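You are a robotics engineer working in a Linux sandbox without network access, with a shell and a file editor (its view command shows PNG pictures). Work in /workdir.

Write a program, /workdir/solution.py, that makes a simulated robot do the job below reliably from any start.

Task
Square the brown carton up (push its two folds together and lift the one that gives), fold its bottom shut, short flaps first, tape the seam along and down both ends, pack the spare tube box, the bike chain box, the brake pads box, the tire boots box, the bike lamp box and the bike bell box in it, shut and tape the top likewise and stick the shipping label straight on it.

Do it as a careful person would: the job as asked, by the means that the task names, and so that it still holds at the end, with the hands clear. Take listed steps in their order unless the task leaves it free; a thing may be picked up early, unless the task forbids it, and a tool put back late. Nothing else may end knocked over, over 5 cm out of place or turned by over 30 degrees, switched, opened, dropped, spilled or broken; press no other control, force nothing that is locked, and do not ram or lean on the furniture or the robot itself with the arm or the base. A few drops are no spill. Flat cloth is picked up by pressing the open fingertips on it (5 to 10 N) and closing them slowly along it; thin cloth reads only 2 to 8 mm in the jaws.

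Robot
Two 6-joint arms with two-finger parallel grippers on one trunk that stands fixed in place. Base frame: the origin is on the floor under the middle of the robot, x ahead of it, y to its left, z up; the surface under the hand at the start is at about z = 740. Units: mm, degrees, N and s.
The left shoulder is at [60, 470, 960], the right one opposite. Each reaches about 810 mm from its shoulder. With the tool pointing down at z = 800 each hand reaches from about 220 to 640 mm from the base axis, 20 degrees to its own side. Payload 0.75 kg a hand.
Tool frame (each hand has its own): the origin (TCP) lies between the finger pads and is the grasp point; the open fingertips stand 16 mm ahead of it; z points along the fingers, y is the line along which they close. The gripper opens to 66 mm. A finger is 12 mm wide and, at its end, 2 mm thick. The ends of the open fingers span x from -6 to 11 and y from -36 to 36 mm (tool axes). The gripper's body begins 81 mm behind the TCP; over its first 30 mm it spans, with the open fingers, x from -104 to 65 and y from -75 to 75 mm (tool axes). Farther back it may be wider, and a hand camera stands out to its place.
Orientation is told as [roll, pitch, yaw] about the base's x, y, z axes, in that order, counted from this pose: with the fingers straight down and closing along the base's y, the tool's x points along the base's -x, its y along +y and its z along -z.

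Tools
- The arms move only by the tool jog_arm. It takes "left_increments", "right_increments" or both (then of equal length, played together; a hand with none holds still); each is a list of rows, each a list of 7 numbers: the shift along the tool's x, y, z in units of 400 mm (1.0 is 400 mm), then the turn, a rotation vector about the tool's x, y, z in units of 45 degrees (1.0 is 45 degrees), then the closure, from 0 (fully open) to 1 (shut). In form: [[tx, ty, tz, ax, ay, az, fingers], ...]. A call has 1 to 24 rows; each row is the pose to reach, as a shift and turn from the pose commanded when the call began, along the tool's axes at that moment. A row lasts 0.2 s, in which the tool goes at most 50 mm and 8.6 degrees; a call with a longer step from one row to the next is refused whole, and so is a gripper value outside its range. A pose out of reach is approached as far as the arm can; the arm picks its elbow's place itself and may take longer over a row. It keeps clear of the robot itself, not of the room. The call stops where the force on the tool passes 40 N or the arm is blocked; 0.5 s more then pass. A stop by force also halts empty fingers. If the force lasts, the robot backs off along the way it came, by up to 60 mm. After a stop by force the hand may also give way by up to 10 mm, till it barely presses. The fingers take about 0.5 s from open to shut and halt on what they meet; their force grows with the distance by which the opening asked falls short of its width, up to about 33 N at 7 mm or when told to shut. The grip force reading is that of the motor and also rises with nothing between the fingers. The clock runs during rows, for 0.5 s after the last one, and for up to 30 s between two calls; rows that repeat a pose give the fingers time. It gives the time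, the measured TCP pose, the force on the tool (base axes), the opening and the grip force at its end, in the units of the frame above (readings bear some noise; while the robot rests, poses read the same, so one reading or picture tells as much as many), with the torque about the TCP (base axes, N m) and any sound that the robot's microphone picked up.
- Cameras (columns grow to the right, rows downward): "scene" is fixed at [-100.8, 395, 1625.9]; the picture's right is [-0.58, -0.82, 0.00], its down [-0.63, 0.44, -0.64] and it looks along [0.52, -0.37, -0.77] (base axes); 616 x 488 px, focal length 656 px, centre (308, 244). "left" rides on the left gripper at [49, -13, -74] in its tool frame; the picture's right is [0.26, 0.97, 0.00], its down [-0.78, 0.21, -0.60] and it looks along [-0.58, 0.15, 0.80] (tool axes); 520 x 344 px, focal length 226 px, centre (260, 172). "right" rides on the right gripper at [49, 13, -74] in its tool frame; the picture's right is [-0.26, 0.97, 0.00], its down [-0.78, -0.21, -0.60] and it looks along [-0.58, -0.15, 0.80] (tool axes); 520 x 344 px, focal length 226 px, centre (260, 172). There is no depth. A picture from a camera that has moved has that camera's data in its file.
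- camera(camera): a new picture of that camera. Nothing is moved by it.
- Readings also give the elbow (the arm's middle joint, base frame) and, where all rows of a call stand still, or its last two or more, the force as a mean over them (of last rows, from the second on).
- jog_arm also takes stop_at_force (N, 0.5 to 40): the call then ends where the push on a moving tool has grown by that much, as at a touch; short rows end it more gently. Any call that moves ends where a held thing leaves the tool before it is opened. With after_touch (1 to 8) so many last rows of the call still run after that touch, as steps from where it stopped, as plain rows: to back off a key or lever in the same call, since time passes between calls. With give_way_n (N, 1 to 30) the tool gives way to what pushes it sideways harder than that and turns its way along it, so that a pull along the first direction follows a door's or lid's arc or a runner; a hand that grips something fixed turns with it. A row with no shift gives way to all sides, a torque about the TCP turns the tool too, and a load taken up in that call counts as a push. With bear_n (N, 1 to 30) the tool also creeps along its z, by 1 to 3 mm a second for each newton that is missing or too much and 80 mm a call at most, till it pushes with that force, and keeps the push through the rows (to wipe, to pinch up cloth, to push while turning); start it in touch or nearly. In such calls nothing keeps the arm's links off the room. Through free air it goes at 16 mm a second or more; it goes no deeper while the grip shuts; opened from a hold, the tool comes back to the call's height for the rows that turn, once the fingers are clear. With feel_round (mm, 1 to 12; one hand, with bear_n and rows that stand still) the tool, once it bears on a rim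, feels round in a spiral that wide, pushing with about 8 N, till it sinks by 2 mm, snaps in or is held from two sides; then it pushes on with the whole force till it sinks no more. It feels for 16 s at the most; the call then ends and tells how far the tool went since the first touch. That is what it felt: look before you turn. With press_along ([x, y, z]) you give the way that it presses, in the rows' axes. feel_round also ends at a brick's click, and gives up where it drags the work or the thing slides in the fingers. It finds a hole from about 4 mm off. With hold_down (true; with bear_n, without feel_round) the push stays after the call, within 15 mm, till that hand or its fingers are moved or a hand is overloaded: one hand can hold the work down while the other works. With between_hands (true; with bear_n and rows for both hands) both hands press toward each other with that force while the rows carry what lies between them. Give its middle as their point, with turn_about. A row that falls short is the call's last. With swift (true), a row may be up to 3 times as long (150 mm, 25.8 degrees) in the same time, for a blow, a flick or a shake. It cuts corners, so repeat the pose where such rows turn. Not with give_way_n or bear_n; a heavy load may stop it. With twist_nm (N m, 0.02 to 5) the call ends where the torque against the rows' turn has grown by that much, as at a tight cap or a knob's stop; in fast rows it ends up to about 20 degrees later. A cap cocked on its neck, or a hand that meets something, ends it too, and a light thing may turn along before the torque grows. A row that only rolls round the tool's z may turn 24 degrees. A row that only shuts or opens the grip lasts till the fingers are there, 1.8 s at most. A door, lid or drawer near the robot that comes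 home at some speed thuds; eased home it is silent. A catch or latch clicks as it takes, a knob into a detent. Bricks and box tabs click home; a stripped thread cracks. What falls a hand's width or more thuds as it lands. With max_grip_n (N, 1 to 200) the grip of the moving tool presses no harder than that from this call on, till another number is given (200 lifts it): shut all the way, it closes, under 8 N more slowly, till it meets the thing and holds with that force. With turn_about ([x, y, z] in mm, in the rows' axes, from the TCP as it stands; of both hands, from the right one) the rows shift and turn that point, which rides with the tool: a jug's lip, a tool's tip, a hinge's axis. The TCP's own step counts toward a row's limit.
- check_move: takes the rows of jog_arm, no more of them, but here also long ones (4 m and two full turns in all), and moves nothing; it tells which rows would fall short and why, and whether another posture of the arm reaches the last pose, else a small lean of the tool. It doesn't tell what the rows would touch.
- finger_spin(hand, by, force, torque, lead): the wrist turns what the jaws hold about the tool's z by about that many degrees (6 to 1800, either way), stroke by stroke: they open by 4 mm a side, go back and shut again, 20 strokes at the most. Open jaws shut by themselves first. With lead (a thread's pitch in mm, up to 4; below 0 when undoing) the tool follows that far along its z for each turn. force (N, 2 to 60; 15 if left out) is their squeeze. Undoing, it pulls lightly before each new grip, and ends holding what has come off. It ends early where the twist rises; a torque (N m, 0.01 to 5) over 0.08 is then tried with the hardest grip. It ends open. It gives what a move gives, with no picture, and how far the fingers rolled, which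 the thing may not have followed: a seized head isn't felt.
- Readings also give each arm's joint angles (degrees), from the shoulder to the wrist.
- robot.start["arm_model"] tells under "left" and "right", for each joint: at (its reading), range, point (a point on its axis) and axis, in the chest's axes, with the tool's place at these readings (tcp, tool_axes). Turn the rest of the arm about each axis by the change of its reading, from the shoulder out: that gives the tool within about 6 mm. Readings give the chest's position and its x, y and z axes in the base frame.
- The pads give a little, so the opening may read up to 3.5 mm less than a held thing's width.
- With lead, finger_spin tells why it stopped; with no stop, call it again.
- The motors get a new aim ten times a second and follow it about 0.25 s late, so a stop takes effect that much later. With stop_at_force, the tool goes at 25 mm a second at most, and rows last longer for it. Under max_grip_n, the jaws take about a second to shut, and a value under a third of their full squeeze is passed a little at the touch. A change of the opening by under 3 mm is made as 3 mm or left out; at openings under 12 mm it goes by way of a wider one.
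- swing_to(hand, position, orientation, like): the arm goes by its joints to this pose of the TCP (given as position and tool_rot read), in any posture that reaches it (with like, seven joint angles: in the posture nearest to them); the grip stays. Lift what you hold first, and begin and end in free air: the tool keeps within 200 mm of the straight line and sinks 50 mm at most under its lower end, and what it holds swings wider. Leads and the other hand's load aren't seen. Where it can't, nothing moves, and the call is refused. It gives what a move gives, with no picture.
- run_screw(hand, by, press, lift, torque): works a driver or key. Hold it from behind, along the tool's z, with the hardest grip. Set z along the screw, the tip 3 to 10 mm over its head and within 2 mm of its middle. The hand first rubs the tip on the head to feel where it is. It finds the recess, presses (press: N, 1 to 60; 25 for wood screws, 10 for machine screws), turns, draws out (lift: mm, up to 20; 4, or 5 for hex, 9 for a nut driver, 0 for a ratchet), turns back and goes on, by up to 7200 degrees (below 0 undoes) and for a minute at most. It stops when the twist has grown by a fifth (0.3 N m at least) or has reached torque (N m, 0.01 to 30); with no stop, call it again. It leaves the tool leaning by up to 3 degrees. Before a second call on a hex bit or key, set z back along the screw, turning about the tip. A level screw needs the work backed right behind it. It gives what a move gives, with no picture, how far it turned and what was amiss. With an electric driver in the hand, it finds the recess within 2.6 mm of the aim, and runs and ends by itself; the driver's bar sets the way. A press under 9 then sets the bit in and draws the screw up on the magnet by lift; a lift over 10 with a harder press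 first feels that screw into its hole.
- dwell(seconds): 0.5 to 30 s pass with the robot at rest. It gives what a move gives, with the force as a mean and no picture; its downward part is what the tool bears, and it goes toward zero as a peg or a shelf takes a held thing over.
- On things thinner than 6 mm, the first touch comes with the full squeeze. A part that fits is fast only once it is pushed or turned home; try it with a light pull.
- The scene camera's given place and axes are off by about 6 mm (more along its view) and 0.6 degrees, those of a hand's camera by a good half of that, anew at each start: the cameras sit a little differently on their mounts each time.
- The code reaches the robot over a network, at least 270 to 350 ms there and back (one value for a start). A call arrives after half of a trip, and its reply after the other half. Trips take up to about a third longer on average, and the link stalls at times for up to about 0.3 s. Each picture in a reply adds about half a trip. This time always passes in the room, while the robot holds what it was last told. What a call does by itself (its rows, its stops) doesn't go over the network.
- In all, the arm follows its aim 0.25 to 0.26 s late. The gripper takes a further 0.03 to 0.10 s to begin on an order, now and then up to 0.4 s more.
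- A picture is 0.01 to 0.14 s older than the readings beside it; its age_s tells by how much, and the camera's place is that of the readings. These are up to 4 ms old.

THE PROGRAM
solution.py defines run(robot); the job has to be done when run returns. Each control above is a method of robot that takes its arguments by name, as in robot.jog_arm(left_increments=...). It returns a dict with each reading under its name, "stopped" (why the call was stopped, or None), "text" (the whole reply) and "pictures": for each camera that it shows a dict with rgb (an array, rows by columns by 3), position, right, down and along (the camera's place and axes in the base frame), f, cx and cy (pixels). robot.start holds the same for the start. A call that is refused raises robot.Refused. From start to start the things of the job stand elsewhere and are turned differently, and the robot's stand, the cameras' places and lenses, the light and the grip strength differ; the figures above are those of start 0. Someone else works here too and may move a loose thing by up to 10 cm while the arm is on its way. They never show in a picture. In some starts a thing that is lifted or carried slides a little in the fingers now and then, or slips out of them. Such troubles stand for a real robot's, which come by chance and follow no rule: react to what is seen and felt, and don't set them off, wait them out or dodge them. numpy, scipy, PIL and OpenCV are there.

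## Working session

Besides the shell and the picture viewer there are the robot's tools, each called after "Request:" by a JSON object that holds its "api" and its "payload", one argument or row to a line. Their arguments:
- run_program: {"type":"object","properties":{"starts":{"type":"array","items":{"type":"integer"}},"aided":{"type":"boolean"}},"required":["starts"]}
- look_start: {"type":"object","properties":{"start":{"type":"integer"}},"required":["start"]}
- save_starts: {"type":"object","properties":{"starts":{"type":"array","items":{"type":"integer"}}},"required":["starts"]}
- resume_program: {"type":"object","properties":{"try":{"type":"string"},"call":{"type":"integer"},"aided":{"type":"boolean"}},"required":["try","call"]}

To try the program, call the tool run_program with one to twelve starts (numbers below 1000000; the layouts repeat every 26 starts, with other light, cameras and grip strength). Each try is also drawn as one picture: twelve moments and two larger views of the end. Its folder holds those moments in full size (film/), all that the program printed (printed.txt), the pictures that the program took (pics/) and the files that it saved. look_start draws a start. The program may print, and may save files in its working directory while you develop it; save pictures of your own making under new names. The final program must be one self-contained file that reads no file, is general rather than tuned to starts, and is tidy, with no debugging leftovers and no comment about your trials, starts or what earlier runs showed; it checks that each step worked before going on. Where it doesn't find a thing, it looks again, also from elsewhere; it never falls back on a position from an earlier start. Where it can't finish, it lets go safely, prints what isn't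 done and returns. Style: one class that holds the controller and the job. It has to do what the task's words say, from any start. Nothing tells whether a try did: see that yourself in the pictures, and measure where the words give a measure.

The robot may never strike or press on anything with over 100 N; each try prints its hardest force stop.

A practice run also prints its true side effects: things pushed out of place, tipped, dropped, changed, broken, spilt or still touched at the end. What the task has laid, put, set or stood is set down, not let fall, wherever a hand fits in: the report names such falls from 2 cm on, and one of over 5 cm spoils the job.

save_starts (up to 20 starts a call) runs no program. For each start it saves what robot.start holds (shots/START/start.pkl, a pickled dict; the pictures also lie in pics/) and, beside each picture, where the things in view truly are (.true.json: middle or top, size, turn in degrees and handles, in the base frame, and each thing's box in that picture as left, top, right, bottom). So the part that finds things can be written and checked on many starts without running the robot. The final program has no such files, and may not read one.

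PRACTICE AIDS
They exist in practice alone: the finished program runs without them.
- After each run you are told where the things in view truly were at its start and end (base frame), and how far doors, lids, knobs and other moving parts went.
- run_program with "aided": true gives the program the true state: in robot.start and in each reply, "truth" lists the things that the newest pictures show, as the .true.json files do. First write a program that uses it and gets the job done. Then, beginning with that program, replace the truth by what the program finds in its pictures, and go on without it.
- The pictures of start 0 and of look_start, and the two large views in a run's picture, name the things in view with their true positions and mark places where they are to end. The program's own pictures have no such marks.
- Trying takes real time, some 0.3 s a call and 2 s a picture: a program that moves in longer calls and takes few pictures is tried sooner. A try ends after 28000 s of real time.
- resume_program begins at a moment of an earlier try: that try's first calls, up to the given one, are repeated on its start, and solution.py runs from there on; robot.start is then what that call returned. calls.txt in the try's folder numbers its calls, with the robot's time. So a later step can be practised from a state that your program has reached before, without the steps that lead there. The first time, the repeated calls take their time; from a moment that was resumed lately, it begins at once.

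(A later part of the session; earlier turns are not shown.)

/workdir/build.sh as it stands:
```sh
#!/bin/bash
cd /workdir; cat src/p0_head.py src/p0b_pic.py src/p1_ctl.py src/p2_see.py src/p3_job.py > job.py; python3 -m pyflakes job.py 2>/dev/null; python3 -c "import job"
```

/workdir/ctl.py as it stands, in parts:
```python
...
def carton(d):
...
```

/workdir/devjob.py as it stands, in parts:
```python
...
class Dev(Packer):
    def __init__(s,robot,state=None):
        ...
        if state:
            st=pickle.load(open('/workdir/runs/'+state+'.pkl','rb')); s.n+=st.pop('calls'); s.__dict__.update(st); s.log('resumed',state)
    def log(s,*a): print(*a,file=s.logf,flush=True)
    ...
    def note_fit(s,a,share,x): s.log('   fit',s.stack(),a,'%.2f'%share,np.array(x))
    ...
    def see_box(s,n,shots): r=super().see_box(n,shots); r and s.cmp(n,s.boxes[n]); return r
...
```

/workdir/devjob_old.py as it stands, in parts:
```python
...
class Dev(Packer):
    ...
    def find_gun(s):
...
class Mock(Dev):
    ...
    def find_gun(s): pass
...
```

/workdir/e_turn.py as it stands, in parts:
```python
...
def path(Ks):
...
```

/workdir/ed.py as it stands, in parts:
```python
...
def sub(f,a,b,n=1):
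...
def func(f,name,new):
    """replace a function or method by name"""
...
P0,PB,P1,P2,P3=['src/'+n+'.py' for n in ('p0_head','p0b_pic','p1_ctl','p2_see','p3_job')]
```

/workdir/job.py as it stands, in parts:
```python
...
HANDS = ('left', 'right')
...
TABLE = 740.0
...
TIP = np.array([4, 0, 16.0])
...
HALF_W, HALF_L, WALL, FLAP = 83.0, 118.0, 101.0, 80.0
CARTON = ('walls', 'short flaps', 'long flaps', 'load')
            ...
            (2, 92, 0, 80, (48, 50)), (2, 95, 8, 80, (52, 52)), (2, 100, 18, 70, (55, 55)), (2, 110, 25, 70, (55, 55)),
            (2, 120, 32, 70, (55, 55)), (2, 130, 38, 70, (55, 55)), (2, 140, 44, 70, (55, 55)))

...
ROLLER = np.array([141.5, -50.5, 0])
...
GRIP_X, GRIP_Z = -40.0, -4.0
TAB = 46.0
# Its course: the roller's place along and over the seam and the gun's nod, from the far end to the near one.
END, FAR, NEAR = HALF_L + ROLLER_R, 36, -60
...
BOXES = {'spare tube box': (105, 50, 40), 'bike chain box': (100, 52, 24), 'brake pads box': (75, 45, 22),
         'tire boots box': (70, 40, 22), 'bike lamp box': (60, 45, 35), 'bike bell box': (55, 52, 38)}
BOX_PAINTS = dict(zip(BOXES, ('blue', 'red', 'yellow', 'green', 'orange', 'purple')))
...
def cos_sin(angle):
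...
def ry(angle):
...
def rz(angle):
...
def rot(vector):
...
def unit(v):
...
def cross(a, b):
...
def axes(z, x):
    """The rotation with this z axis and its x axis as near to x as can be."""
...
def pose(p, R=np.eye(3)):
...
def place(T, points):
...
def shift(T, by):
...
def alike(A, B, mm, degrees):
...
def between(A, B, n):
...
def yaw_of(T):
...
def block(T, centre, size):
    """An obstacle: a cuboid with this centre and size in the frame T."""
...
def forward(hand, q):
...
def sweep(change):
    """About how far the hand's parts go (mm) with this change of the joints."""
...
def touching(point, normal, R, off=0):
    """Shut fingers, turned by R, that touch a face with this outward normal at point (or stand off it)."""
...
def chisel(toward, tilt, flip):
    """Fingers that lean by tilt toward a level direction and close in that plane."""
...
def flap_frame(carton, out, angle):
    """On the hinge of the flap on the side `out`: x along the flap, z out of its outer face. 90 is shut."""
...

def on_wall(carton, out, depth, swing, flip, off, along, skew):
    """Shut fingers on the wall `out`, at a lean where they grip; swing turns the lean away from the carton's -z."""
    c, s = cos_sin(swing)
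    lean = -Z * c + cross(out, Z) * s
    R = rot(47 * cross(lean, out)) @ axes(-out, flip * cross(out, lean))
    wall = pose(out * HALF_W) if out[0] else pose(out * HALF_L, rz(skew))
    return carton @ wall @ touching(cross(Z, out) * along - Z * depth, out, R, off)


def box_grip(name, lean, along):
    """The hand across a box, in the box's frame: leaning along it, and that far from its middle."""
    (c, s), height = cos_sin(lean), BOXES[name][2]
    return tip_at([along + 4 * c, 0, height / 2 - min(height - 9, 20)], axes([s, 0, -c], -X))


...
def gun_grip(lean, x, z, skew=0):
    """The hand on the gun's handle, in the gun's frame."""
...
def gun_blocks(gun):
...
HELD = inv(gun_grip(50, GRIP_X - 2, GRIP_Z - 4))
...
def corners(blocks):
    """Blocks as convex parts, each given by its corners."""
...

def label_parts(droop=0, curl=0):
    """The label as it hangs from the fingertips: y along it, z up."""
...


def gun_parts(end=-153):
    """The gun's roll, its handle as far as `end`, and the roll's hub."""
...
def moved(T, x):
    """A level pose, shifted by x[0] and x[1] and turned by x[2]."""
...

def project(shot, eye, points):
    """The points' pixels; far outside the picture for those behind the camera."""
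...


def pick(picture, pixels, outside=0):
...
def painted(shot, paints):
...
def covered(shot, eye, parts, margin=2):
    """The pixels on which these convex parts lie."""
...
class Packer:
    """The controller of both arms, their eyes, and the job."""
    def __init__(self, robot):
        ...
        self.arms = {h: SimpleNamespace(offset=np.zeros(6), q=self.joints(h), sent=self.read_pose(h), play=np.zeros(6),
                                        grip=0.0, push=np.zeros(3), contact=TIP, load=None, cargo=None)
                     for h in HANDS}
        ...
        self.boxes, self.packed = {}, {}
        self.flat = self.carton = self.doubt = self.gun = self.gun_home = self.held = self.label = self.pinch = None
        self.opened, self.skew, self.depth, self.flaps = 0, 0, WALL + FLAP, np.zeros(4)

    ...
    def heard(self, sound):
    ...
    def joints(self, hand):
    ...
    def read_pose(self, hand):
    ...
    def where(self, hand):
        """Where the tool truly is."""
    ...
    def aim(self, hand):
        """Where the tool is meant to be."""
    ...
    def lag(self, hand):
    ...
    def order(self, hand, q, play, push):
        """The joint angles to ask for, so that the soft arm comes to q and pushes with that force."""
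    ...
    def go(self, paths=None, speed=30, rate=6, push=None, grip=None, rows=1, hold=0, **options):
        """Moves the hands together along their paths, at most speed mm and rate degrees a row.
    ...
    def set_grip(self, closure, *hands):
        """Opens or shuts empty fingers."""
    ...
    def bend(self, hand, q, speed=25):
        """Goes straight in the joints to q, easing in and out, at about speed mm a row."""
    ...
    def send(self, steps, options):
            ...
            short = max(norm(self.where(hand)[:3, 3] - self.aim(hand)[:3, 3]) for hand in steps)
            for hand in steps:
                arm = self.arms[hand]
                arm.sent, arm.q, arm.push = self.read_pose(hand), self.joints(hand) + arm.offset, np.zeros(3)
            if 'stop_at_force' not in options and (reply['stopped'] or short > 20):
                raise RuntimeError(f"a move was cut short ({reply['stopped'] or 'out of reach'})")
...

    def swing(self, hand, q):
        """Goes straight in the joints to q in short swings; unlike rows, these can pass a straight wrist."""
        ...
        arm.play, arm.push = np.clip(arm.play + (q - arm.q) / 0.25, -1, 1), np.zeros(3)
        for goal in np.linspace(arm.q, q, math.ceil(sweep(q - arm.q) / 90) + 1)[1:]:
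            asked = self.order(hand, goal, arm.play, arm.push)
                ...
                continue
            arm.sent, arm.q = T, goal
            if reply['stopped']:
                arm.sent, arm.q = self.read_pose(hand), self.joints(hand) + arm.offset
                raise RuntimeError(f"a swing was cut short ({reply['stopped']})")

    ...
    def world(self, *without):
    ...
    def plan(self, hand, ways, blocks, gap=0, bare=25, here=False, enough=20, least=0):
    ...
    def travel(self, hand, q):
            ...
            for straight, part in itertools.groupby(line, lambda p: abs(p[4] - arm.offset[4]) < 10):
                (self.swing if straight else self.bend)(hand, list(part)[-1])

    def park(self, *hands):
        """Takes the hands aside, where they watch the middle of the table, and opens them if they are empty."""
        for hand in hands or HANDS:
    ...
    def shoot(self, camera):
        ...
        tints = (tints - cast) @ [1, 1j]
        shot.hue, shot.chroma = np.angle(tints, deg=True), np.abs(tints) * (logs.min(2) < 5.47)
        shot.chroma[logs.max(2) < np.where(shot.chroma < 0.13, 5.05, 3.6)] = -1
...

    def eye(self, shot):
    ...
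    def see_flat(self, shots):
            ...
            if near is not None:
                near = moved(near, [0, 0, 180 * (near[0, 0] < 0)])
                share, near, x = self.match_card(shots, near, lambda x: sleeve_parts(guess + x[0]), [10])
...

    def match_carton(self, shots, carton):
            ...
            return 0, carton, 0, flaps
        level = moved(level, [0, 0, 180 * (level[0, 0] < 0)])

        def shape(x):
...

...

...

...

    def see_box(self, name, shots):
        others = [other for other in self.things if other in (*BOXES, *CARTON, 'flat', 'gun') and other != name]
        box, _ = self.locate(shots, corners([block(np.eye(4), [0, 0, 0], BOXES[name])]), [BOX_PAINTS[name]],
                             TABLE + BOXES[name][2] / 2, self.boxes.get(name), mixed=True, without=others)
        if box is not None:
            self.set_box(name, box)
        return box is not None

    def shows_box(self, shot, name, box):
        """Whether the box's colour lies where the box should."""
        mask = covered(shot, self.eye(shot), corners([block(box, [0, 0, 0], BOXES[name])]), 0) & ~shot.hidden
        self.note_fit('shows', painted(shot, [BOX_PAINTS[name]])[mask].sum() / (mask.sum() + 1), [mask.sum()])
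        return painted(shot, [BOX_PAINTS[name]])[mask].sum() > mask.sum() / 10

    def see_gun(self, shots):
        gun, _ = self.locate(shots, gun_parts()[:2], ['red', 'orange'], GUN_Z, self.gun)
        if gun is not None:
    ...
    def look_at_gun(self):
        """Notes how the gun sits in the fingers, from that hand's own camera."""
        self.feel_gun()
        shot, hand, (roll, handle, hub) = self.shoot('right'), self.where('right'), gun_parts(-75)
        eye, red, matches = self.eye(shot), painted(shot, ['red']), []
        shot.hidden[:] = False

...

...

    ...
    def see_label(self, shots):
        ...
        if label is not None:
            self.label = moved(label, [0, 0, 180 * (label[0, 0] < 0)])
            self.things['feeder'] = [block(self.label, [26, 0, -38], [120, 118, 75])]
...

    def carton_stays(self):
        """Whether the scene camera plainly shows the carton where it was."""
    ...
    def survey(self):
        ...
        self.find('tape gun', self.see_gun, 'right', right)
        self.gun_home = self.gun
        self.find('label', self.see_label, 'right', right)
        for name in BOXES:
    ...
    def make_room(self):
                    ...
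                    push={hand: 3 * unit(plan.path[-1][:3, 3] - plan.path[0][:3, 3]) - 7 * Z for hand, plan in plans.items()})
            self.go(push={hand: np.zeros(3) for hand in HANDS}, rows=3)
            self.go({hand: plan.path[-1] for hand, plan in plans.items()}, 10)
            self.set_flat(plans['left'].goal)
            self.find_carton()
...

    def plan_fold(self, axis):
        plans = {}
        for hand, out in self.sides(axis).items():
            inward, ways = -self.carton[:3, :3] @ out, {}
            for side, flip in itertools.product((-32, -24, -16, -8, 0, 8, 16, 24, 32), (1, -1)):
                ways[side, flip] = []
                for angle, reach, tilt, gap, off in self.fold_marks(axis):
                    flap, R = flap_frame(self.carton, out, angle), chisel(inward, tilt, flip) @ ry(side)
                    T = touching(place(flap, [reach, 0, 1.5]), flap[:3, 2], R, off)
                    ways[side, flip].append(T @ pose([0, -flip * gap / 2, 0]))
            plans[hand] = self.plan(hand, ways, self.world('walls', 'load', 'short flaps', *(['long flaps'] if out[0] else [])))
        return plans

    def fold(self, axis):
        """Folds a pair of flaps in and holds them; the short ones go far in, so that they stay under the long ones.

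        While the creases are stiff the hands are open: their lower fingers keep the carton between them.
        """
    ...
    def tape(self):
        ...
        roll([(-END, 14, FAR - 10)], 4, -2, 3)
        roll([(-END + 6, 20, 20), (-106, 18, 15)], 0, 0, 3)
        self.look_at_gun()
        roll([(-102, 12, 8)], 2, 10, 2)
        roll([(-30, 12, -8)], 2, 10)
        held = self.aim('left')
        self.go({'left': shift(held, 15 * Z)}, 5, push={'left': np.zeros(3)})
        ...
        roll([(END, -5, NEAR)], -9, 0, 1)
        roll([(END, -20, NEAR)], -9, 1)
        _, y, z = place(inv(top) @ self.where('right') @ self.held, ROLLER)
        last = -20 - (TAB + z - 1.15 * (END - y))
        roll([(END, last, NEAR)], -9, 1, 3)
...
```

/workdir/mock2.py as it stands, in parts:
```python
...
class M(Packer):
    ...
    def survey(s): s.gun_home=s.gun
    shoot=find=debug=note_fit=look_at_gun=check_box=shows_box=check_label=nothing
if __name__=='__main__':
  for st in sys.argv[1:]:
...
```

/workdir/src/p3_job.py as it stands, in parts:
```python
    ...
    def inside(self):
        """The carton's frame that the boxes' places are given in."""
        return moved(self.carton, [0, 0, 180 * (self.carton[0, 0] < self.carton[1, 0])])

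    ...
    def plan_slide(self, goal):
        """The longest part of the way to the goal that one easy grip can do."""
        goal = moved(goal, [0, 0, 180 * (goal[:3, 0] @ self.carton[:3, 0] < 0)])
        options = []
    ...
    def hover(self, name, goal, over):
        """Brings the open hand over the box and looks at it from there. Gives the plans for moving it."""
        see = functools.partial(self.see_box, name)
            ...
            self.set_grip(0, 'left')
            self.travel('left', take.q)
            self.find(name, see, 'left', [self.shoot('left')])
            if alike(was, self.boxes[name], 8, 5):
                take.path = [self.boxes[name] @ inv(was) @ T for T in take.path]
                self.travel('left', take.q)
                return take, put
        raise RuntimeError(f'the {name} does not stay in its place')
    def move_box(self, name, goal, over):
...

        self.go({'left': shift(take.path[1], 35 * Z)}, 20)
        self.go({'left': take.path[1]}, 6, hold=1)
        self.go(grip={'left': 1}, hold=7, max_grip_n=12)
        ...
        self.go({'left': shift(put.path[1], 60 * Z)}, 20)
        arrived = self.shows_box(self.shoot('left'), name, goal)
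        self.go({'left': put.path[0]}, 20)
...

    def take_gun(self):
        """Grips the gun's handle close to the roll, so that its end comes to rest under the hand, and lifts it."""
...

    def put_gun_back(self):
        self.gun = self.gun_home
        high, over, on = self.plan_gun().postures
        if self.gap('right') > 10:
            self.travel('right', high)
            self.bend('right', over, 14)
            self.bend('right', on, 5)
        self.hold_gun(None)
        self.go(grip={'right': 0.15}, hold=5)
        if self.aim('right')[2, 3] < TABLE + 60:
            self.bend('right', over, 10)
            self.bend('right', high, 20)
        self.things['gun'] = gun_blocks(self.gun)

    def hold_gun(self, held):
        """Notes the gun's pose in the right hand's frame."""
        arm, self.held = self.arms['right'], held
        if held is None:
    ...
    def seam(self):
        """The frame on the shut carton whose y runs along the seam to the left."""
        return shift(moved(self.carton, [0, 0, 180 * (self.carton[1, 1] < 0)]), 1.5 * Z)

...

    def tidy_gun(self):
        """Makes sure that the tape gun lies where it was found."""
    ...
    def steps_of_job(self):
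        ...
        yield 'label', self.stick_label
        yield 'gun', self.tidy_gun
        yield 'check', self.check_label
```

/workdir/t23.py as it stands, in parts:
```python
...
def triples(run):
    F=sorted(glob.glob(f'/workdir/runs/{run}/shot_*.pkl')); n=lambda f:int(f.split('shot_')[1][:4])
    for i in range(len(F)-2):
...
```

```bash
cd /workdir && python3 - <<'E'
from ed import *
sub(P2,"np.abs(tints) * (logs.min(2) < 5.47)","np.where(logs.min(2) < 5.47, np.abs(tints), 0.01)")
E
./build.sh; python3 t24.py 2>&1 | grep -v over | cut -c1-200 | head -4
cat > t28.py <<'E'
from rep import *
for run in ('074_start0','074_start3'):
    for f in files(run,'face<take_label')[:1]:
        s,a=reload(f); was=s.label; r=s.see_label([a]); print(f,r,s.fits[-2:],was[:2,3],yaw_of(was),s.label[:2,3],yaw_of(s.label),s.truth['shipping label']['centre'],s.truth['shipping label']['yaw'])
F=files('074_start3','look_at_label'); s,a=reload(F[0]); shots=[a,s.load(F[1])]; it=iter(shots); s.shoot=lambda c: next(it)
s.note_fit=lambda a,sh,x: (print(a,sh,x), setattr(s,'x',x)); H=s.where('right')@inv(s.pinch); r=s.look_at_label(H); print(yaw_of(H),r is not None and yaw_of(r),s.truth['shipping label'],yaw_of(s.frame))
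r=H if r is None else r
mont([drawn(s,h,[[place(r,p) for p in label_parts(*s.x[4:])]]) for h in shots]+[classes(h) for h in shots],2,700)
E
python3 t28.py | cut -c1-300 | head
```

```text
(35, 0, 1)
label 0.7619047619047619 [-1.2  3.7 -0.3  4.3  0.2  0.1]
yaw seen 51.175990345053386 prior 47.468967414505315 frame 0.21422796597839505
(25, 0, -1)
/workdir/runs/074_start0/shot_0872_right.pkl True [(0, 0.83)] [ 506.9 -539.4] 1.9568509859364087 [ 496.5 -539.9] 1.3441000227190094 [506.0, -535.0, 815.0] -88.0
/workdir/runs/074_start3/shot_0893_right.pkl True [(0, 0.83), (0, 0.87)] [ 597.6 -526.5] -29.740889229253145 [ 596.4 -524.7] -29.53569848683568 [599.0, -524.0, 815.0] -119.0
label 0.6888888888888889 [-3.5  3.6 -0.7 -1.4 -0.2 -1.3]
43.046135715418885 41.78798802458716 {'name': 'shipping label', 'centre': [369.0, -129.0, 930.0], 'size': [76.0, 114.0, 0.0], 'yaw': 43.0, 'tilt': 44, 'foot_top_z': [893.0, 967.0]} -0.18425257001641895
```

```bash
cd /workdir && cat > t29.py <<'E'
from rep import *
ims=[]
for run in ('074_start0','074_start3','073_start1','073_start2'):
    for f in files(run,'face<take_label')[:1]:
        s,a=reload(f); was=s.label; r=s.see_label([a]); print(s.fits[-1],place(s.frame,s.truth['shipping label']['centre'])-s.label[:3,3],place(s.frame,s.truth['shipping label']['centre'])-was[:3,3])
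        ims+=[drawn(s,a,[corners([block(s.label,[0,0,0],[*LABEL,.4])])]),classes(a)]
mont(ims,4,400)
E
python3 t29.py | cut -c1-300 | head
```

```text
(0, 0.83) [-2.9  0.7  0. ] [-13.4   0.1   0. ]
(0, 0.87) [-0.2 -0.5  0. ] [-1.4  1.3  0. ]
(0, 0.83) [2.  0.4 0. ] [ 1.8 -0.   0. ]
(0, 0.83) [-1.9 -1.7  0. ] [-1.4 -2.1  0. ]
```

View /workdir/v/a.png

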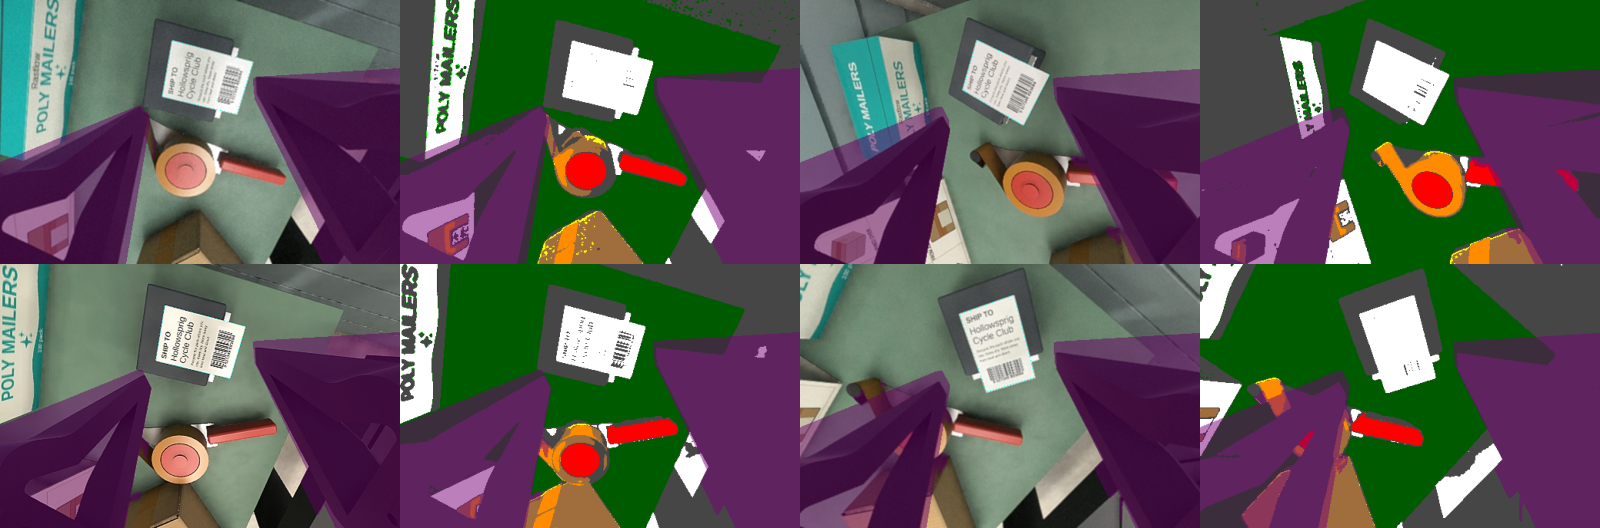

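```bash
cd /workdir && cat > t30.py <<'E'
from mock2 import *
np.set_printoptions(precision=0,suppress=True,linewidth=200)
s=M('21'); del s.things['flat']
def marks(tilts):
    m=[(angle,70,np.interp(angle,[0,20,45],tilts),64,off) for angle,off in ((0,45),(0,4),(10,0),(20,0),(32,0),(45,0))]
    return m+[x for x in Packer.fold_marks(s,Y) if not x[3]]
for depth,top,spots in ((181,921,((400,-30,0),(400,-30,15),(400,-30,-15),(400,-30,-30),(460,-30,0))),(105,845,((400,0,-45),(400,0,-25)))):
 s.depth=depth
 for x,y,yaw in spots:
  s.set_carton(pose([x,y,top],rz(yaw)),[0,0,0,0] if depth>150 else [0,0,-46,-46])
  for tilts in ([68,57,44],[78,62,44]):
    for hand,out in s.sides(Y).items():
      res=[]
      for flip in (1,-1):
        row=[]
        for side in (-32,-24,-16,-8,0,8,16,24,32):
            way=[]
            for angle,reach,tilt,gap,off in marks(tilts):
                flap,R=flap_frame(s.carton,out,angle),chisel(-s.carton[:3,:3]@out,tilt,flip)@ry(side)
                way.append(touching(place(flap,[reach,0,1.5]),flap[:3,2],R,off)@pose([0,-flip*gap/2,0]))
            try: row.append('%3d'%s.plan(hand,{0:way},s.world('walls','load','short flaps')).score)
            except RuntimeError: row.append('  .')
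        res.append(''.join(row))
      print(x,y,yaw,tilts[0],hand[0],' |'.join(res))
E
python3 t30.py | head -40
```

```text
400 -30 0 68 l   .  .  .  .  .  .  .  .  . |  . -2  0  0  4 -1  6  .  .
400 -30 0 68 r   . -1  0  0  4 -1 10  0 -1 |  .  .  .  .  .  .  .  .  .
400 -30 0 78 l   .  .  .  .  .  .  .  . -2 |  0  .  0  0  4 -1  6  .  .
400 -30 0 78 r   . -2  0  0  4 -1 10  0 -1 |  .  .  .  .  .  .  .  .  .
400 -30 15 68 l   .  .  0  .  .  .  .  . -1 |  0  .  .  0  4 -1 10  0 -1
400 -30 15 68 r   0 -1  0  0  4 -1 10  .  . |  .  .  .  .  .  .  .  .  .
400 -30 15 78 l   .  .  0  .  .  .  .  . -2 |  0  .  .  0  4 -1 10  0 -1
400 -30 15 78 r   0 -1  0  0  4 -1 10  .  . |  .  .  .  .  .  .  .  .  .
400 -30 -15 68 l   .  .  .  .  .  .  .  .  . |  0 -1  0  0  4 -1  .  .  .
400 -30 -15 68 r   0  .  .  0  4 -1 10  0 -1 |  0 -1  .  .  .  .  .  .  .
400 -30 -15 78 l   .  .  .  .  .  .  .  .  . |  0 -1  0  0  4 -1  .  .  .
400 -30 -15 78 r   .  .  .  0  4 -1 10  0 -1 |  0 -1  .  .  .  .  .  .  .
400 -30 -30 68 l   .  .  .  .  .  .  .  .  . |  0 -1  0  0  4  .  .  .  .
400 -30 -30 68 r   0 -1  0  .  1 -1 10  0 -1 |  0 -1  0  .  .  .  4  0 -1
400 -30 -30 78 l   .  .  .  .  .  .  .  .  . |  0 -1  0  0  4  .  .  .  .
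400 -30 -30 78 r   0 -1  .  .  . -1 10  0 -1 |  0 -1  0  .  .  .  .  0 -1
460 -30 0 68 l   .  .  .  .  .  .  .  .  . |  . -1  0  0  0  .  .  .  .
460 -30 0 68 r   0 -1  0  0  4 -1  .  .  . |  .  .  .  .  .  .  .  .  .
460 -30 0 78 l   .  .  .  .  .  .  .  .  . |  . -2  0  0  0  .  .  .  .
460 -30 0 78 r   . -1  0  0  4 -1  .  .  . |  .  .  .  .  .  .  .  .  .
400 0 -45 68 l   .  .  .  .  .  .  .  .  . | -1  0  5  .  .  .  .  .  .
400 0 -45 68 r  -1  0 11  4  .  . -2 -1 -1 | -1  3  0  . -1 -1 -1 -1 -2
400 0 -45 78 l   .  .  .  .  .  .  .  .  . | -1  0  .  .  .  .  .  .  .
400 0 -45 78 r   .  .  .  .  .  .  . -1 -1 | -1  3  .  .  .  .  .  .  .
400 0 -25 68 l   .  .  .  .  .  .  .  .  . | -1  0 19 19 18 -1  .  .  .
400 0 -25 68 r  -1  0  .  .  4 -1 -1 -1 -1 | -1  3  2  .  .  .  . -1 -1
400 0 -25 78 l   .  .  .  .  .  .  .  .  . | -1  0 19 19 18 -1  .  .  .
400 0 -25 78 r  -1  0  .  .  . -1 -1 -1 -1 | -1  3  2  .  .  .  . -1 -1
```

```bash
cd /workdir && cat > faces.py <<'E'
# rectified views of the carton's end walls and top from the last shots of a step: faces.py run:step ...
from rep import *
import re
def rect(s,sh,O,U,V,w,h,k=1.5):
    u,v=np.meshgrid(np.arange(-w/2,w/2,1/k),np.arange(-h/2,h/2,1/k)); P=O+u[...,None]*U+v[...,None]*V
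    return cv2.remap(sh.rgb[:,:,::-1].astype('u1'),np.float32(project(sh,s.eye(sh),P)),None,cv2.INTER_CUBIC)
def views(run,n0,n1):
    F=[f for f in sorted(glob.glob(f'/workdir/runs/{run}/shot_*.pkl')) if n0<=int(f.split('shot_')[1][:4])<=n1]
    return [reload(f) for f in F]
if __name__=='__main__':
  rows=[]
  for a in sys.argv[1:]:
    run,step=a.split(':'); n=int(re.findall(f'SAVED {step} call (\\d+)',open(f'/workdir/runs/{run}/log.txt').read())[0])
    V=views(run,n-30,n)[-3:]; s=V[-1][0]; s.carton=pickle.load(open(f'/workdir/runs/{run}/{step}.pkl','rb'))['carton']; top=s.seam(); x,y=top[:3,0],top[:3,1]; ims=[]
    for O,U,W,N,w,h in ((place(top,[0,-118,-50]),x,-Z,-y,130,130),(top[:3,3],y,x,Z,260,180),(place(top,[0,118,-50]),-x,-Z,y,130,130)):
        sh=max((h_ for _,h_ in V),key=lambda h_:unit(s.eye(h_)[:3,3]-O)@N*h_.f/norm(s.eye(h_)[:3,3]-O)*(1-pick(h_.hidden,project(h_,s.eye(h_),O[None]),True)[0]*.9))
        im=rect(s,sh,O,U,W,w,h)
        if h==130:
            for d in range(0,101,10): cv2.line(im,(20,int((15+d)*1.5)),(30+10*(d%50==0),int((15+d)*1.5)),(255,255,0))
        ims.append(cv2.copyMakeBorder(im,0,270-im.shape[0],0,2,0))
    im=np.hstack(ims); cv2.putText(im,a,(3,250),0,.55,(255,255,0),1); rows.append(im)
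  mont(rows,2,rows[0].shape[1])
E
python3 faces.py 074_start0:tape1 074_start0:tape2 074_start3:tape1 074_start3:tape2 2>&1 | tail -3
```

```text
(no output)
```

View /workdir/v/a.png

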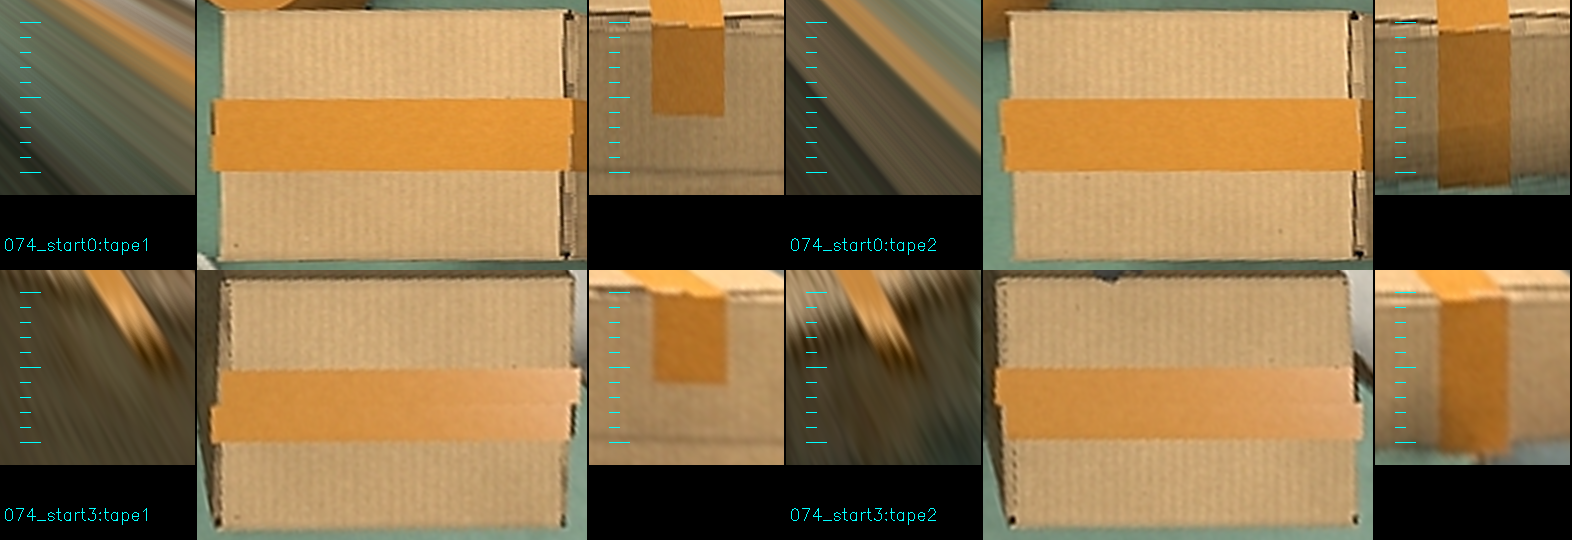

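```bash
cd /workdir && cat > t31.py <<'E'
from faces import *
ims=[]
for run in sys.argv[1:]:
    L=open(f'/workdir/runs/{run}/log.txt').read(); n=int(re.findall('SAVED tape1 call (\\d+)',L)[0]); m=int(re.findall('SAVED over call (\\d+)',L)[0])
    V=[(s,h) for s,h in views(run,n,m) if h.camera=='right']
    for s,h in (V[0],V[-1]):
        c=project(h,s.eye(h),place(s.carton,[0,0,-50])[None])[0].astype(int); im=np.pad(h.rgb[:,:,::-1].astype('u1'),((70,70),(70,70),(0,0)))[c[1]:c[1]+140,c[0]:c[0]+140]; ims.append(cv2.resize(im,(380,380),interpolation=cv2.INTER_CUBIC))
mont(ims,4,380)
E
python3 t31.py 074_start0 074_start3 | tail -3
```

```text
(no output)
```

View /workdir/v/a.png

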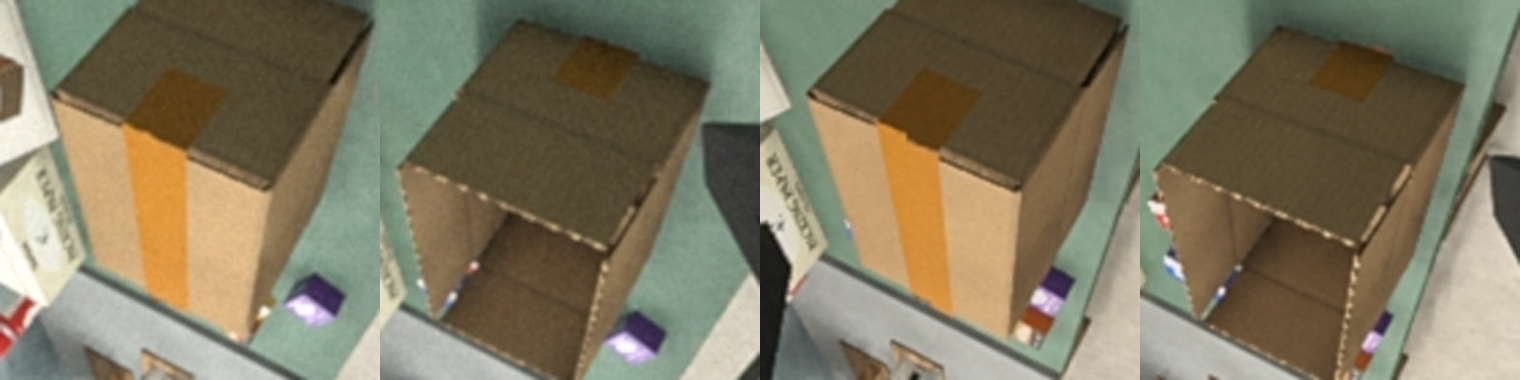

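```bash
cd /workdir && cp -r src src_074 && python3 - <<'E'
from ed import *
# grips on a skewed carton
func(P0,'on_wall','''def on_wall(carton, out, depth, swing, flip, off, along, skew):
    """Shut fingers on the wall `out`, at a lean where they grip; swing turns the lean away from the carton's -z."""
    c, s = cos_sin(swing)
    lean = -Z * c + cross(out, Z) * s
    R = rot(47 * cross(lean, out)) @ axes(-out, flip * cross(out, lean))
    wall = pose(rz(skew) @ out * HALF_W) if out[0] else pose(out * HALF_L, rz(skew))
    point = place(wall, cross(Z, out) * along + truing(out, skew) - Z * depth)
    return carton @ touching(point, wall[:3, :3] @ out, R, off)


def truing(out, skew):
    """How far off its middle the side `out` is pressed, so that the squeeze brings a skewed carton toward square."""
    return np.clip(0.3 * skew, -3, 3) * out[[1, 0, 2]]
''')
sub(P0,"(2, 140, 44, 70, (55, 55)))","(2, 137, 42, 70, (55, 55)))")
sub(P0,"TAB = 46.0","TAB = 40.0")
func(P3,'plan_fold','''    def plan_fold(self, axis):
        """Till the first flaps brace the walls, the fingers must not slide on them: they touch squarely, rubber first."""
        plans, limp = {}, axis is Y and not self.packed
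        for hand, out in self.sides(axis).items():
            inward, ways = -self.carton[:3, :3] @ out, {}
            for side, flip in itertools.product(range(-32, 33, 8), (1, -1)):
                ways[side, flip] = []
                for angle, reach, tilt, gap, off in self.fold_marks(axis):
                    flap, R = flap_frame(self.carton, out, angle), chisel(inward, tilt, flip) @ ry(side)
                    if limp and gap:
                        flap = shift(flap, self.carton[:3, :3] @ truing(out, self.skew))
                        R = chisel(inward, tilt + (45 - angle) / 5, flip) @ ry(min(side, -4))
                    T = touching(place(flap, [reach, 0, 1.5]), flap[:3, 2], R, off)
                    ways[side, flip].append(T @ pose([0, -flip * gap / 2, 0]))
            plans[hand] = self.plan(hand, ways, self.world('walls', 'load', 'short flaps', *(['long flaps'] if out[0] else [])))
        return plans
''')
# after a stop
sub(P1,"grip=0.0, push=np.zeros(3), contact=TIP, load=None, cargo=None)","grip=0.0, push=np.zeros(3), contact=TIP, load=None, cargo=None, adrift=False)")
sub(P1,"""            for hand in steps:
                arm = self.arms[hand]
                arm.sent, arm.q, arm.push = self.read_pose(hand), self.joints(hand) + arm.offset, np.zeros(3)
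""","""            for hand in steps:
                self.halted(hand)
""")
sub(P1,"""    def swing(self, hand, q):""",'''    def halted(self, hand):
        """After a stop, the arm's command is only guessed from its posture, until a swing sets it anew."""
        arm = self.arms[hand]
        arm.q, arm.play, arm.push, arm.adrift = self.joints(hand) + arm.offset, np.zeros(6), np.zeros(3), True
        arm.sent = forward(hand, self.order(hand, arm.q, arm.play, arm.push))

    def swing(self, hand, q):''')
sub(P1,"np.linspace(arm.q, q, math.ceil(sweep(q - arm.q) / 90) + 1)[1:]","np.linspace(arm.q, q, int(sweep(q - arm.q) / 90) + 2)[1:]")
sub(P1,"""            arm.sent, arm.q = T, goal
            if reply['stopped']:
                arm.sent, arm.q = self.read_pose(hand), self.joints(hand) + arm.offset
""","""            arm.sent, arm.q, arm.adrift = T, goal, False
            if reply['stopped']:
                self.halted(hand)
""")
sub(P1,"""                (self.swing if straight else self.bend)(hand, list(part)[-1])
""","""                (self.swing if straight else self.bend)(hand, list(part)[-1])
        if arm.adrift:
            self.swing(hand, q)
""")
# the far edge
sub(P3,"""        roll([(-END + 6, 20, 20), (-106, 18, 15)], 0, 0, 3)
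        self.look_at_gun()
        roll([(-102, 12, 8)], 2, 10, 2)
        roll([(-30, 12, -8)], 2, 10)
""","""        roll([(-END + 6, 20, 20), (-104, 18, 15)], 0, 0, 3)
        self.look_at_gun()
        for y in range(-104, -78, 5):
            if roll([(y, 17, 15)], 0, 0, 3)[1] > -106 and roll([(y + 4, 12, 8)], 2, 10, 2)[1] > -106:
                break
        else:
            raise RuntimeError('the roller does not get over the edge')
        roll([(-30, 12, -8)], 2, 10)
""")
sub(P3,"""            self.feel_gun()

        self.park('left')""","""            self.feel_gun()
            return place(inv(top) @ self.where('right') @ self.held, ROLLER)

        self.park('left')""")
sub(P3,"""        roll([(END, -20, NEAR)], -9, 1)
        _, y, z = place(inv(top) @ self.where('right') @ self.held, ROLLER)
""","""        _, y, z = roll([(END, -20, NEAR)], -9, 1)
""")
sub(P3,"""        roll([(-30, 12, -8)], 2, 10)
        held = self.aim('left')""","""        if roll([(-30, 12, -8)], 2, 10)[1] < -50 or self.heard('snap'):
            raise RuntimeError('the tape does not run along the seam')
        held = self.aim('left')""")
# dragging the flat carton
sub(P3,"""            self.go(push={hand: np.zeros(3) for hand in HANDS}, rows=3)
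            self.go({hand: plan.path[-1] for hand, plan in plans.items()}, 10)
            self.set_flat(plans['left'].goal)""","""            self.go({hand: shift(self.aim(hand), self.lag(hand) * [1.5, 1.5, 0]) for hand in HANDS}, 3)
            self.go(push={hand: np.zeros(3) for hand in HANDS}, rows=3)
            self.go({hand: plan.path[-1] for hand, plan in plans.items()}, 10)
            self.set_flat(plans['left'].goal)""")
E
./build.sh; echo '{"resume":"074_start8/tip","until":"tape1","tries":1}' > cfg.json; grep -n "def on_wall" -B2 -A18 job.py | head -30
```

```text
358-
359-
360:def on_wall(carton, out, depth, swing, flip, off, along, skew):
361-    """Shut fingers on the wall `out`, at a lean where they grip; swing turns the lean away from the carton's -z."""
362-    c, s = cos_sin(swing)
363-    lean = -Z * c + cross(out, Z) * s
364-    R = rot(47 * cross(lean, out)) @ axes(-out, flip * cross(out, lean))
365-    wall = pose(rz(skew) @ out * HALF_W) if out[0] else pose(out * HALF_L, rz(skew))
366-    point = place(wall, cross(Z, out) * along + truing(out, skew) - Z * depth)
367-    return carton @ touching(point, wall[:3, :3] @ out, R, off)
368-
369-
370-def truing(out, skew):
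371-    """How far off its middle the side `out` is pressed, so that the squeeze brings a skewed carton toward square."""
372-    return np.clip(0.3 * skew, -3, 3) * out[[1, 0, 2]]
373-
374-
375-def box_grip(name, lean, along):
376-    """The hand across a box, in the box's frame: leaning along it, and that far from its middle."""
377-    (c, s), height = cos_sin(lean), BOXES[name][2]
378-    return tip_at([along + 4 * c, 0, height / 2 - min(height - 9, 20)], axes([s, 0, -c], -X))
```

Request:
{"api": "resume_program", "payload": {
  "try": "runs/074_start8",
  "call": 181,
  "aided": true
}}

```text
start 8: the program ran to its end; ended at 517 s after 3 calls; force stops 0; side effects: none; picture: runs/075_start8/film.png
truly, at the start (base frame, mm): brown carton middle [392.0, 97.0, 742.0], turned -65.0 degrees; spare tube box middle [538.0, 418.0, 760.0], turned 4.0 degrees; brown carton inside top [352.0, 78.0, 823.0], turned -65.0 degrees; bike chain box middle [565.0, 260.0, 752.0], turned 13.0 degrees; brake pads box middle [389.0, 413.0, 751.0], turned 4.0 degrees; tire boots box middle [453.0, 308.0, 751.0], turned -2.0 degrees; bike lamp box middle [294.0, 437.0, 757.0], turned -124.0 degrees; bike bell box middle [319.0, 303.0, 759.0], turned -91.0 degrees; shipping label middle [377.0, -475.0, 815.0], turned -85.0 degrees; brown carton back bottom flap middle [377.0, -86.0, 751.0], turned to 0.0 degrees (shut 90.0, open 0.0); brown carton back wall middle [460.0, -48.0, 751.0], turned to 178.0 degrees (shut 90.0, open 0.0); brown carton front bottom flap middle [309.0, 58.0, 742.0], turned to 0.0 degrees (shut 90.0, open 0.0); brown carton left bottom flap middle [298.0, 92.0, 748.0], turned to 0.0 degrees (shut 90.0, open 0.0); brown carton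 left wall middle [377.0, 129.0, 748.0], turned to 2.0 degrees (shut 90.0, open 0.0); brown carton back top flap middle [543.0, -9.0, 751.0], turned to 0.0 degrees (shut 90.0, open 0.0); brown carton front top flap middle [475.0, 136.0, 742.0], turned to 0.0 degrees (shut 90.0, open 0.0)
truly, at the end (base frame, mm): brown carton middle [322.0, -31.0, 871.0], turned -86.0 degrees; spare tube box middle [538.0, 418.0, 760.0], turned 4.0 degrees; brown carton inside top [404.0, -26.0, 916.0], turned -86.0 degrees; bike chain box middle [565.0, 260.0, 752.0], turned 13.0 degrees; brake pads box middle [389.0, 413.0, 751.0], turned 4.0 degrees; tire boots box middle [453.0, 308.0, 751.0], turned -2.0 degrees; bike lamp box middle [294.0, 437.0, 757.0], turned -124.0 degrees; bike bell box middle [319.0, 303.0, 759.0], turned -91.0 degrees; shipping label middle [377.0, -475.0, 815.0], turned -85.0 degrees; brown carton left bottom flap middle [396.0, 76.0, 959.0], turned to -0.0 degrees (shut 90.0, open 0.0); brown carton left wall middle [396.0, 76.0, 871.0], turned to 79.0 degrees (shut 90.0, open 0.0); brown carton left top flap middle [396.0, 76.0, 784.0], turned to -0.0 degrees (shut 90.0, open 0.0); brown carton front bottom flap middle [322.0, -31.0, 963.0], turned to 0.0 degrees (shut 90.0, open 0.0); brown carton back bottom flap middle [485.0, -51.0, 963.0], turned to 0.0 degrees (shut 90.0, open 0.0); brown carton back wall middle [485.0, -51.0, 871.0], turned to 101.0 degrees (shut 90.0, open 0.0); brown carton front top flap middle [322.0, -31.0, 780.0], turned to -0.1 degrees (shut 90.0, open 0.0)
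truly, parts that move: brown carton back bottom flap turns from 90 (shut) to 0 (open) degrees: 0 at the start, 0 to 0 on the way, 0 at the end; brown carton back wall turns from 90 (shut) to 0 (open) degrees: 178 at the start, 45 to 178 on the way, 101 at the end; brown carton front bottom flap turns from 90 (shut) to 0 (open) degrees: 0 at the start, 0 to 0 on the way, 0 at the end; brown carton left bottom flap turns from 90 (shut) to 0 (open) degrees: 0 at the start, 0 to 0 on the way, -0 at the end; brown carton left wall turns from 90 (shut) to 0 (open) degrees: 2 at the start, 2 to 135 on the way, 79 at the end; brown carton back top flap turns from 90 (shut) to 0 (open) degrees: 0 at the start, 0 to 1 on the way, 1 at the end; brown carton front top flap turns from 90 (shut) to 0 (open) degrees: 0 at the start, -0.1 to 0.1 on the way, -0.1 at the end; brown carton left top flap turns from 90 (shut) to 0 (open) degrees: 0 at the start, 0 to 0 on the way, -0 at the end
```

```bash
cd /workdir && tail -4 runs/075_start8/log.txt | cut -c1-250; python3 - <<'E'
from ed import *
sub('/workdir/devjob.py',"s.__dict__.update(st); s.log('resumed',state)","fresh=s.arms; s.__dict__.update(st); s.log('resumed',state)\n            for h in HANDS: s.arms[h]=SimpleNamespace(**{**vars(fresh[h]),**vars(s.arms[h])})")
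E
```

```text
#182 bend l[359 166 997]e[-1 0 -2]F[-1 2 3]
#183 bend l[383 140 951]e[-1 0 -2]F[-1 1 2]
FAILED 183 AttributeError("'types.SimpleNamespace' object has no attribute 'adrift'") ['attempt:1982', 'shut:1555', 'fold:1532', 'approach:1242', 'both:880', 'travel:851']
  see 184 failed kbf=0 kw=101 fbf=0 ftf=0 lbf=0 ltf=0 lw=79 rbf=0 rw=79 off [ 1.1 -0.9 -3.6  0.7] 5.0Traceback (most recent call last):
  File "<stdin>", line 2, in <module>
  File "/workdir/ed.py", line 3, in sub
    s=open('/workdir/'+f).read(); assert s.count(a)>=1 and (n==0 or s.count(a)==n),(f,a[:60],s.count(a)); open('/workdir/'+f,'w').write(s.replace(a,b))
      ~~~~^^^^^^^^^^^^^^^
FileNotFoundError: [Errno 2] No such file or directory: '/workdir//workdir/devjob.py'
```

```bash
cd /workdir && python3 - <<'E'
from ed import *
sub('devjob.py',"s.__dict__.update(st); s.log('resumed',state)","fresh=s.arms; s.__dict__.update(st); s.log('resumed',state)\n            for h in HANDS: s.arms[h]=SimpleNamespace(**{**vars(fresh[h]),**vars(s.arms[h])})")
func(P2,'see_box','''    def see_box(self, name, shots):
        others = [other for other in self.things if other in (*BOXES, *CARTON, 'flat', 'gun') and other != name]
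        was = self.boxes.get(name)
        box, _ = self.locate(shots, box_parts(name), [BOX_PAINTS[name]], TABLE + BOXES[name][2] / 2, was,
                             mixed=True, without=others)
        if box is not None:
            self.set_box(name, box if was is None else facing(box, was[:3, 0]))
        return box is not None

    def box_stays(self, name):
        """Whether the box still lies under the left hand."""
        was, shot = self.boxes[name], self.shoot('left')
        if self.see_box(name, [shot]):
            return alike(was, self.boxes[name], 8, 8)
        return self.share_of(BOX_PAINTS[name], shot, box_parts(name, was)) > 0.1
''')
func(P2,'shows_box','''    def share_of(self, paint, shot, parts):
        """How much of the place where the parts should be has this colour."""
        mask = covered(shot, self.eye(shot), parts, 0) & ~shot.hidden
        self.note_fit('shows', painted(shot, [paint])[mask].sum() / (mask.sum() + 1), [mask.sum()])
        return painted(shot, [paint])[mask].sum() / (mask.sum() + 1)
''')
sub(PB,'''def label_parts(''','''def box_parts(name, box=np.eye(4)):
    return corners([block(box, [0, 0, 0], BOXES[name])])


def label_parts(''')
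sub(PB,'''def project(''','''def facing(T, way):
    """A level pose, turned end for end if its x points against this direction."""
    return moved(T, [0, 0, 180 * (T[:3, 0] @ way < 0)])


def project(''')
sub(P2,"moved(near, [0, 0, 180 * (near[0, 0] < 0)])","facing(near, X)")
sub(P2,"moved(level, [0, 0, 180 * (level[0, 0] < 0)])","facing(level, X)")
sub(P2,"moved(label, [0, 0, 180 * (label[0, 0] < 0)])","facing(label, X)")
sub(P3,"moved(self.carton, [0, 0, 180 * (self.carton[0, 0] < self.carton[1, 0])])","facing(self.carton, X - Y)")
sub(P3,"moved(goal, [0, 0, 180 * (goal[:3, 0] @ self.carton[:3, 0] < 0)])","facing(goal, self.carton[:3, 0])")
sub(P3,"moved(self.carton, [0, 0, 180 * (self.carton[1, 1] < 0)])","facing(self.carton, X)")
sub(P3,"""                self.travel('left', take.q)
                return take, put
""","""                self.travel('left', take.q)
                self.go({'left': shift(take.path[1], 35 * Z)}, 20)
                if self.box_stays(name):
                    return take, put
                self.go({'left': take.path[0]}, 20)
""")
sub(P3,"Brings the open hand over the box and looks at it from there.","Brings the open hand close over the box, looking at it on the way.")
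sub(P3,"""        self.go({'left': shift(take.path[1], 35 * Z)}, 20)
        self.go({'left': take.path[1]}, 6, hold=1)""","""        self.go({'left': take.path[1]}, 6, hold=1)""")
sub(P3,"self.shows_box(self.shoot('left'), name, goal)","self.share_of(BOX_PAINTS[name], self.shoot('left'), box_parts(name, goal)) > 0.1")
sub(P2,'''    def carton_stays(self):''','''    def find_gun(self):
        self.find('tape gun', self.see_gun, 'right', [self.shoot('right'), self.shoot('scene')])

    def carton_stays(self):''')
func(P3,'take_gun','''    def drag_gun(self, goal):
        """Drags the gun over the table by its handle till it lies there."""
        for _ in range(4):
            if alike(self.gun, goal, 15, 10):
                return
            frames, ways = [self.gun, *between(self.gun, goal, 3)], {}
            for (lean, x), end in itertools.product(((30, -55), (15, -55), (0, -62), (-15, -85)), (0, 180)):
                grips = [moved(frame @ gun_grip(lean, x, 0), [0, 0, end]) for frame in frames]
                ways[lean, end] = [shift(grips[0], 70 * Z), *grips, shift(grips[-1], 140 * Z)]
            plan = self.plan('right', ways, self.world('gun', 'table', 'drop'), 46, 0)
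            self.set_grip(0.3, 'right')
            self.travel('right', plan.q)
            self.go({'right': plan.path[1]}, 6, hold=1)
            self.go(grip={'right': 1}, hold=5)
            self.go({'right': plan.path[2:-1]}, 5, 3, hold=1)
            self.go(grip={'right': 0.3}, hold=5)
            self.go({'right': plan.path[-1]}, 12)
            self.set_grip(0, 'right')
            self.gun = goal
            self.find_gun()
        raise RuntimeError('the tape gun does not slide to its place')

    def take_gun(self):
        """Grips the gun's handle close to the roll, so that its end comes to rest under the hand, and lifts it."""
        was = self.gun
        self.set_grip(0, 'right')
        self.travel('right', self.plan_gun().postures[0])
        self.find_gun()
        self.gun_home = self.gun
        try:
            self.plan_gun()
        except RuntimeError:
            self.drag_gun(was)
        high, over, on = self.plan_gun().postures
        self.set_grip(0.15, 'right')
        self.travel('right', high)
        self.bend('right', over, 20)
        if self.share_of('red', self.shoot('right'), [place(self.gun, gun_parts()[1])]) < 0.3:
            raise RuntimeError('the tape gun has been moved')
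        self.bend('right', on, 6)
        self.go(grip={'right': 1}, hold=5)
        self.hold_gun(HELD)
        del self.things['gun']
        self.rack = high, over, on
        self.bend('right', over, 6)
        self.bend('right', high, 14)
        self.look_at_gun()
''')
func(P3,'put_gun_back','''    def put_gun_back(self):
        """Lays the gun down the way it was lifted, and sees to it that it lies where it was found."""
        high, over, on = self.rack
        if self.gap('right') > 10:
            self.travel('right', high)
            self.bend('right', over, 14)
            self.bend('right', on, 5)
        self.hold_gun(None)
        self.go(grip={'right': 0.15}, hold=5)
        if self.aim('right')[2, 3] < TABLE + 60:
            self.bend('right', over, 10)
        self.things['gun'] = gun_blocks(self.gun)
        self.travel('right', high)
        self.set_grip(0, 'right')
        self.find_gun()
        self.drag_gun(self.gun_home)
''')
func(P3,'tidy_gun','')
sub(P3,"        yield 'gun', self.tidy_gun\n","")
sub(P2,"        self.gun_home = self.gun\n","")
sub(P1,"self.flat = self.carton = self.doubt = self.gun = self.gun_home = self.held = self.label = self.pinch = None","self.flat = self.carton = self.doubt = self.label = self.pinch = None\n        self.gun = self.gun_home = self.held = self.rack = None")
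sub('mock2.py',"shoot=find=debug=note_fit=look_at_gun=check_box=shows_box=","shoot=find=debug=note_fit=look_at_gun=check_box=share_of=box_stays=")
E
./build.sh; grep -n "def stick_label" -B4 src/p3_job.py | head; timeout 300 python3 mock2.py 8 | cut -c1-900
```

```text
761-        if min(self.pair(X)) < 78:
762-            raise RuntimeError('the tape does not hold the flaps down')
763-        self.set_carton(self.carton, [TUCKED, TUCKED, 90, 90])
764-
765:    def stick_label(self):
8 123s 715 calls |square ma 19/19 pu 19/19 |tip ca 11/9 |shut1 @400,-36,0=4 fo 4/10 ca 19/19 @400,-105,50=19 fo 19/19 |tape1 @400,-105,50=12 |over ca 19/19 @400,-13,0=11 ca 11/11 ca 7/8 |open ca 19/15 @400,25,-49=15 sp 15/19 |chain 19/15 |pads 6/9 |tube 19/8 |bell 19/20 |lamp 19/20 |boots 20/20 |look |shut2 @400,25,-49=8 fo 8/11 @400,25,-49=13 fo 19/13 |tape2 ca 17/18 @400,-105,45=12 |label @400,-105,45=17 |check
```

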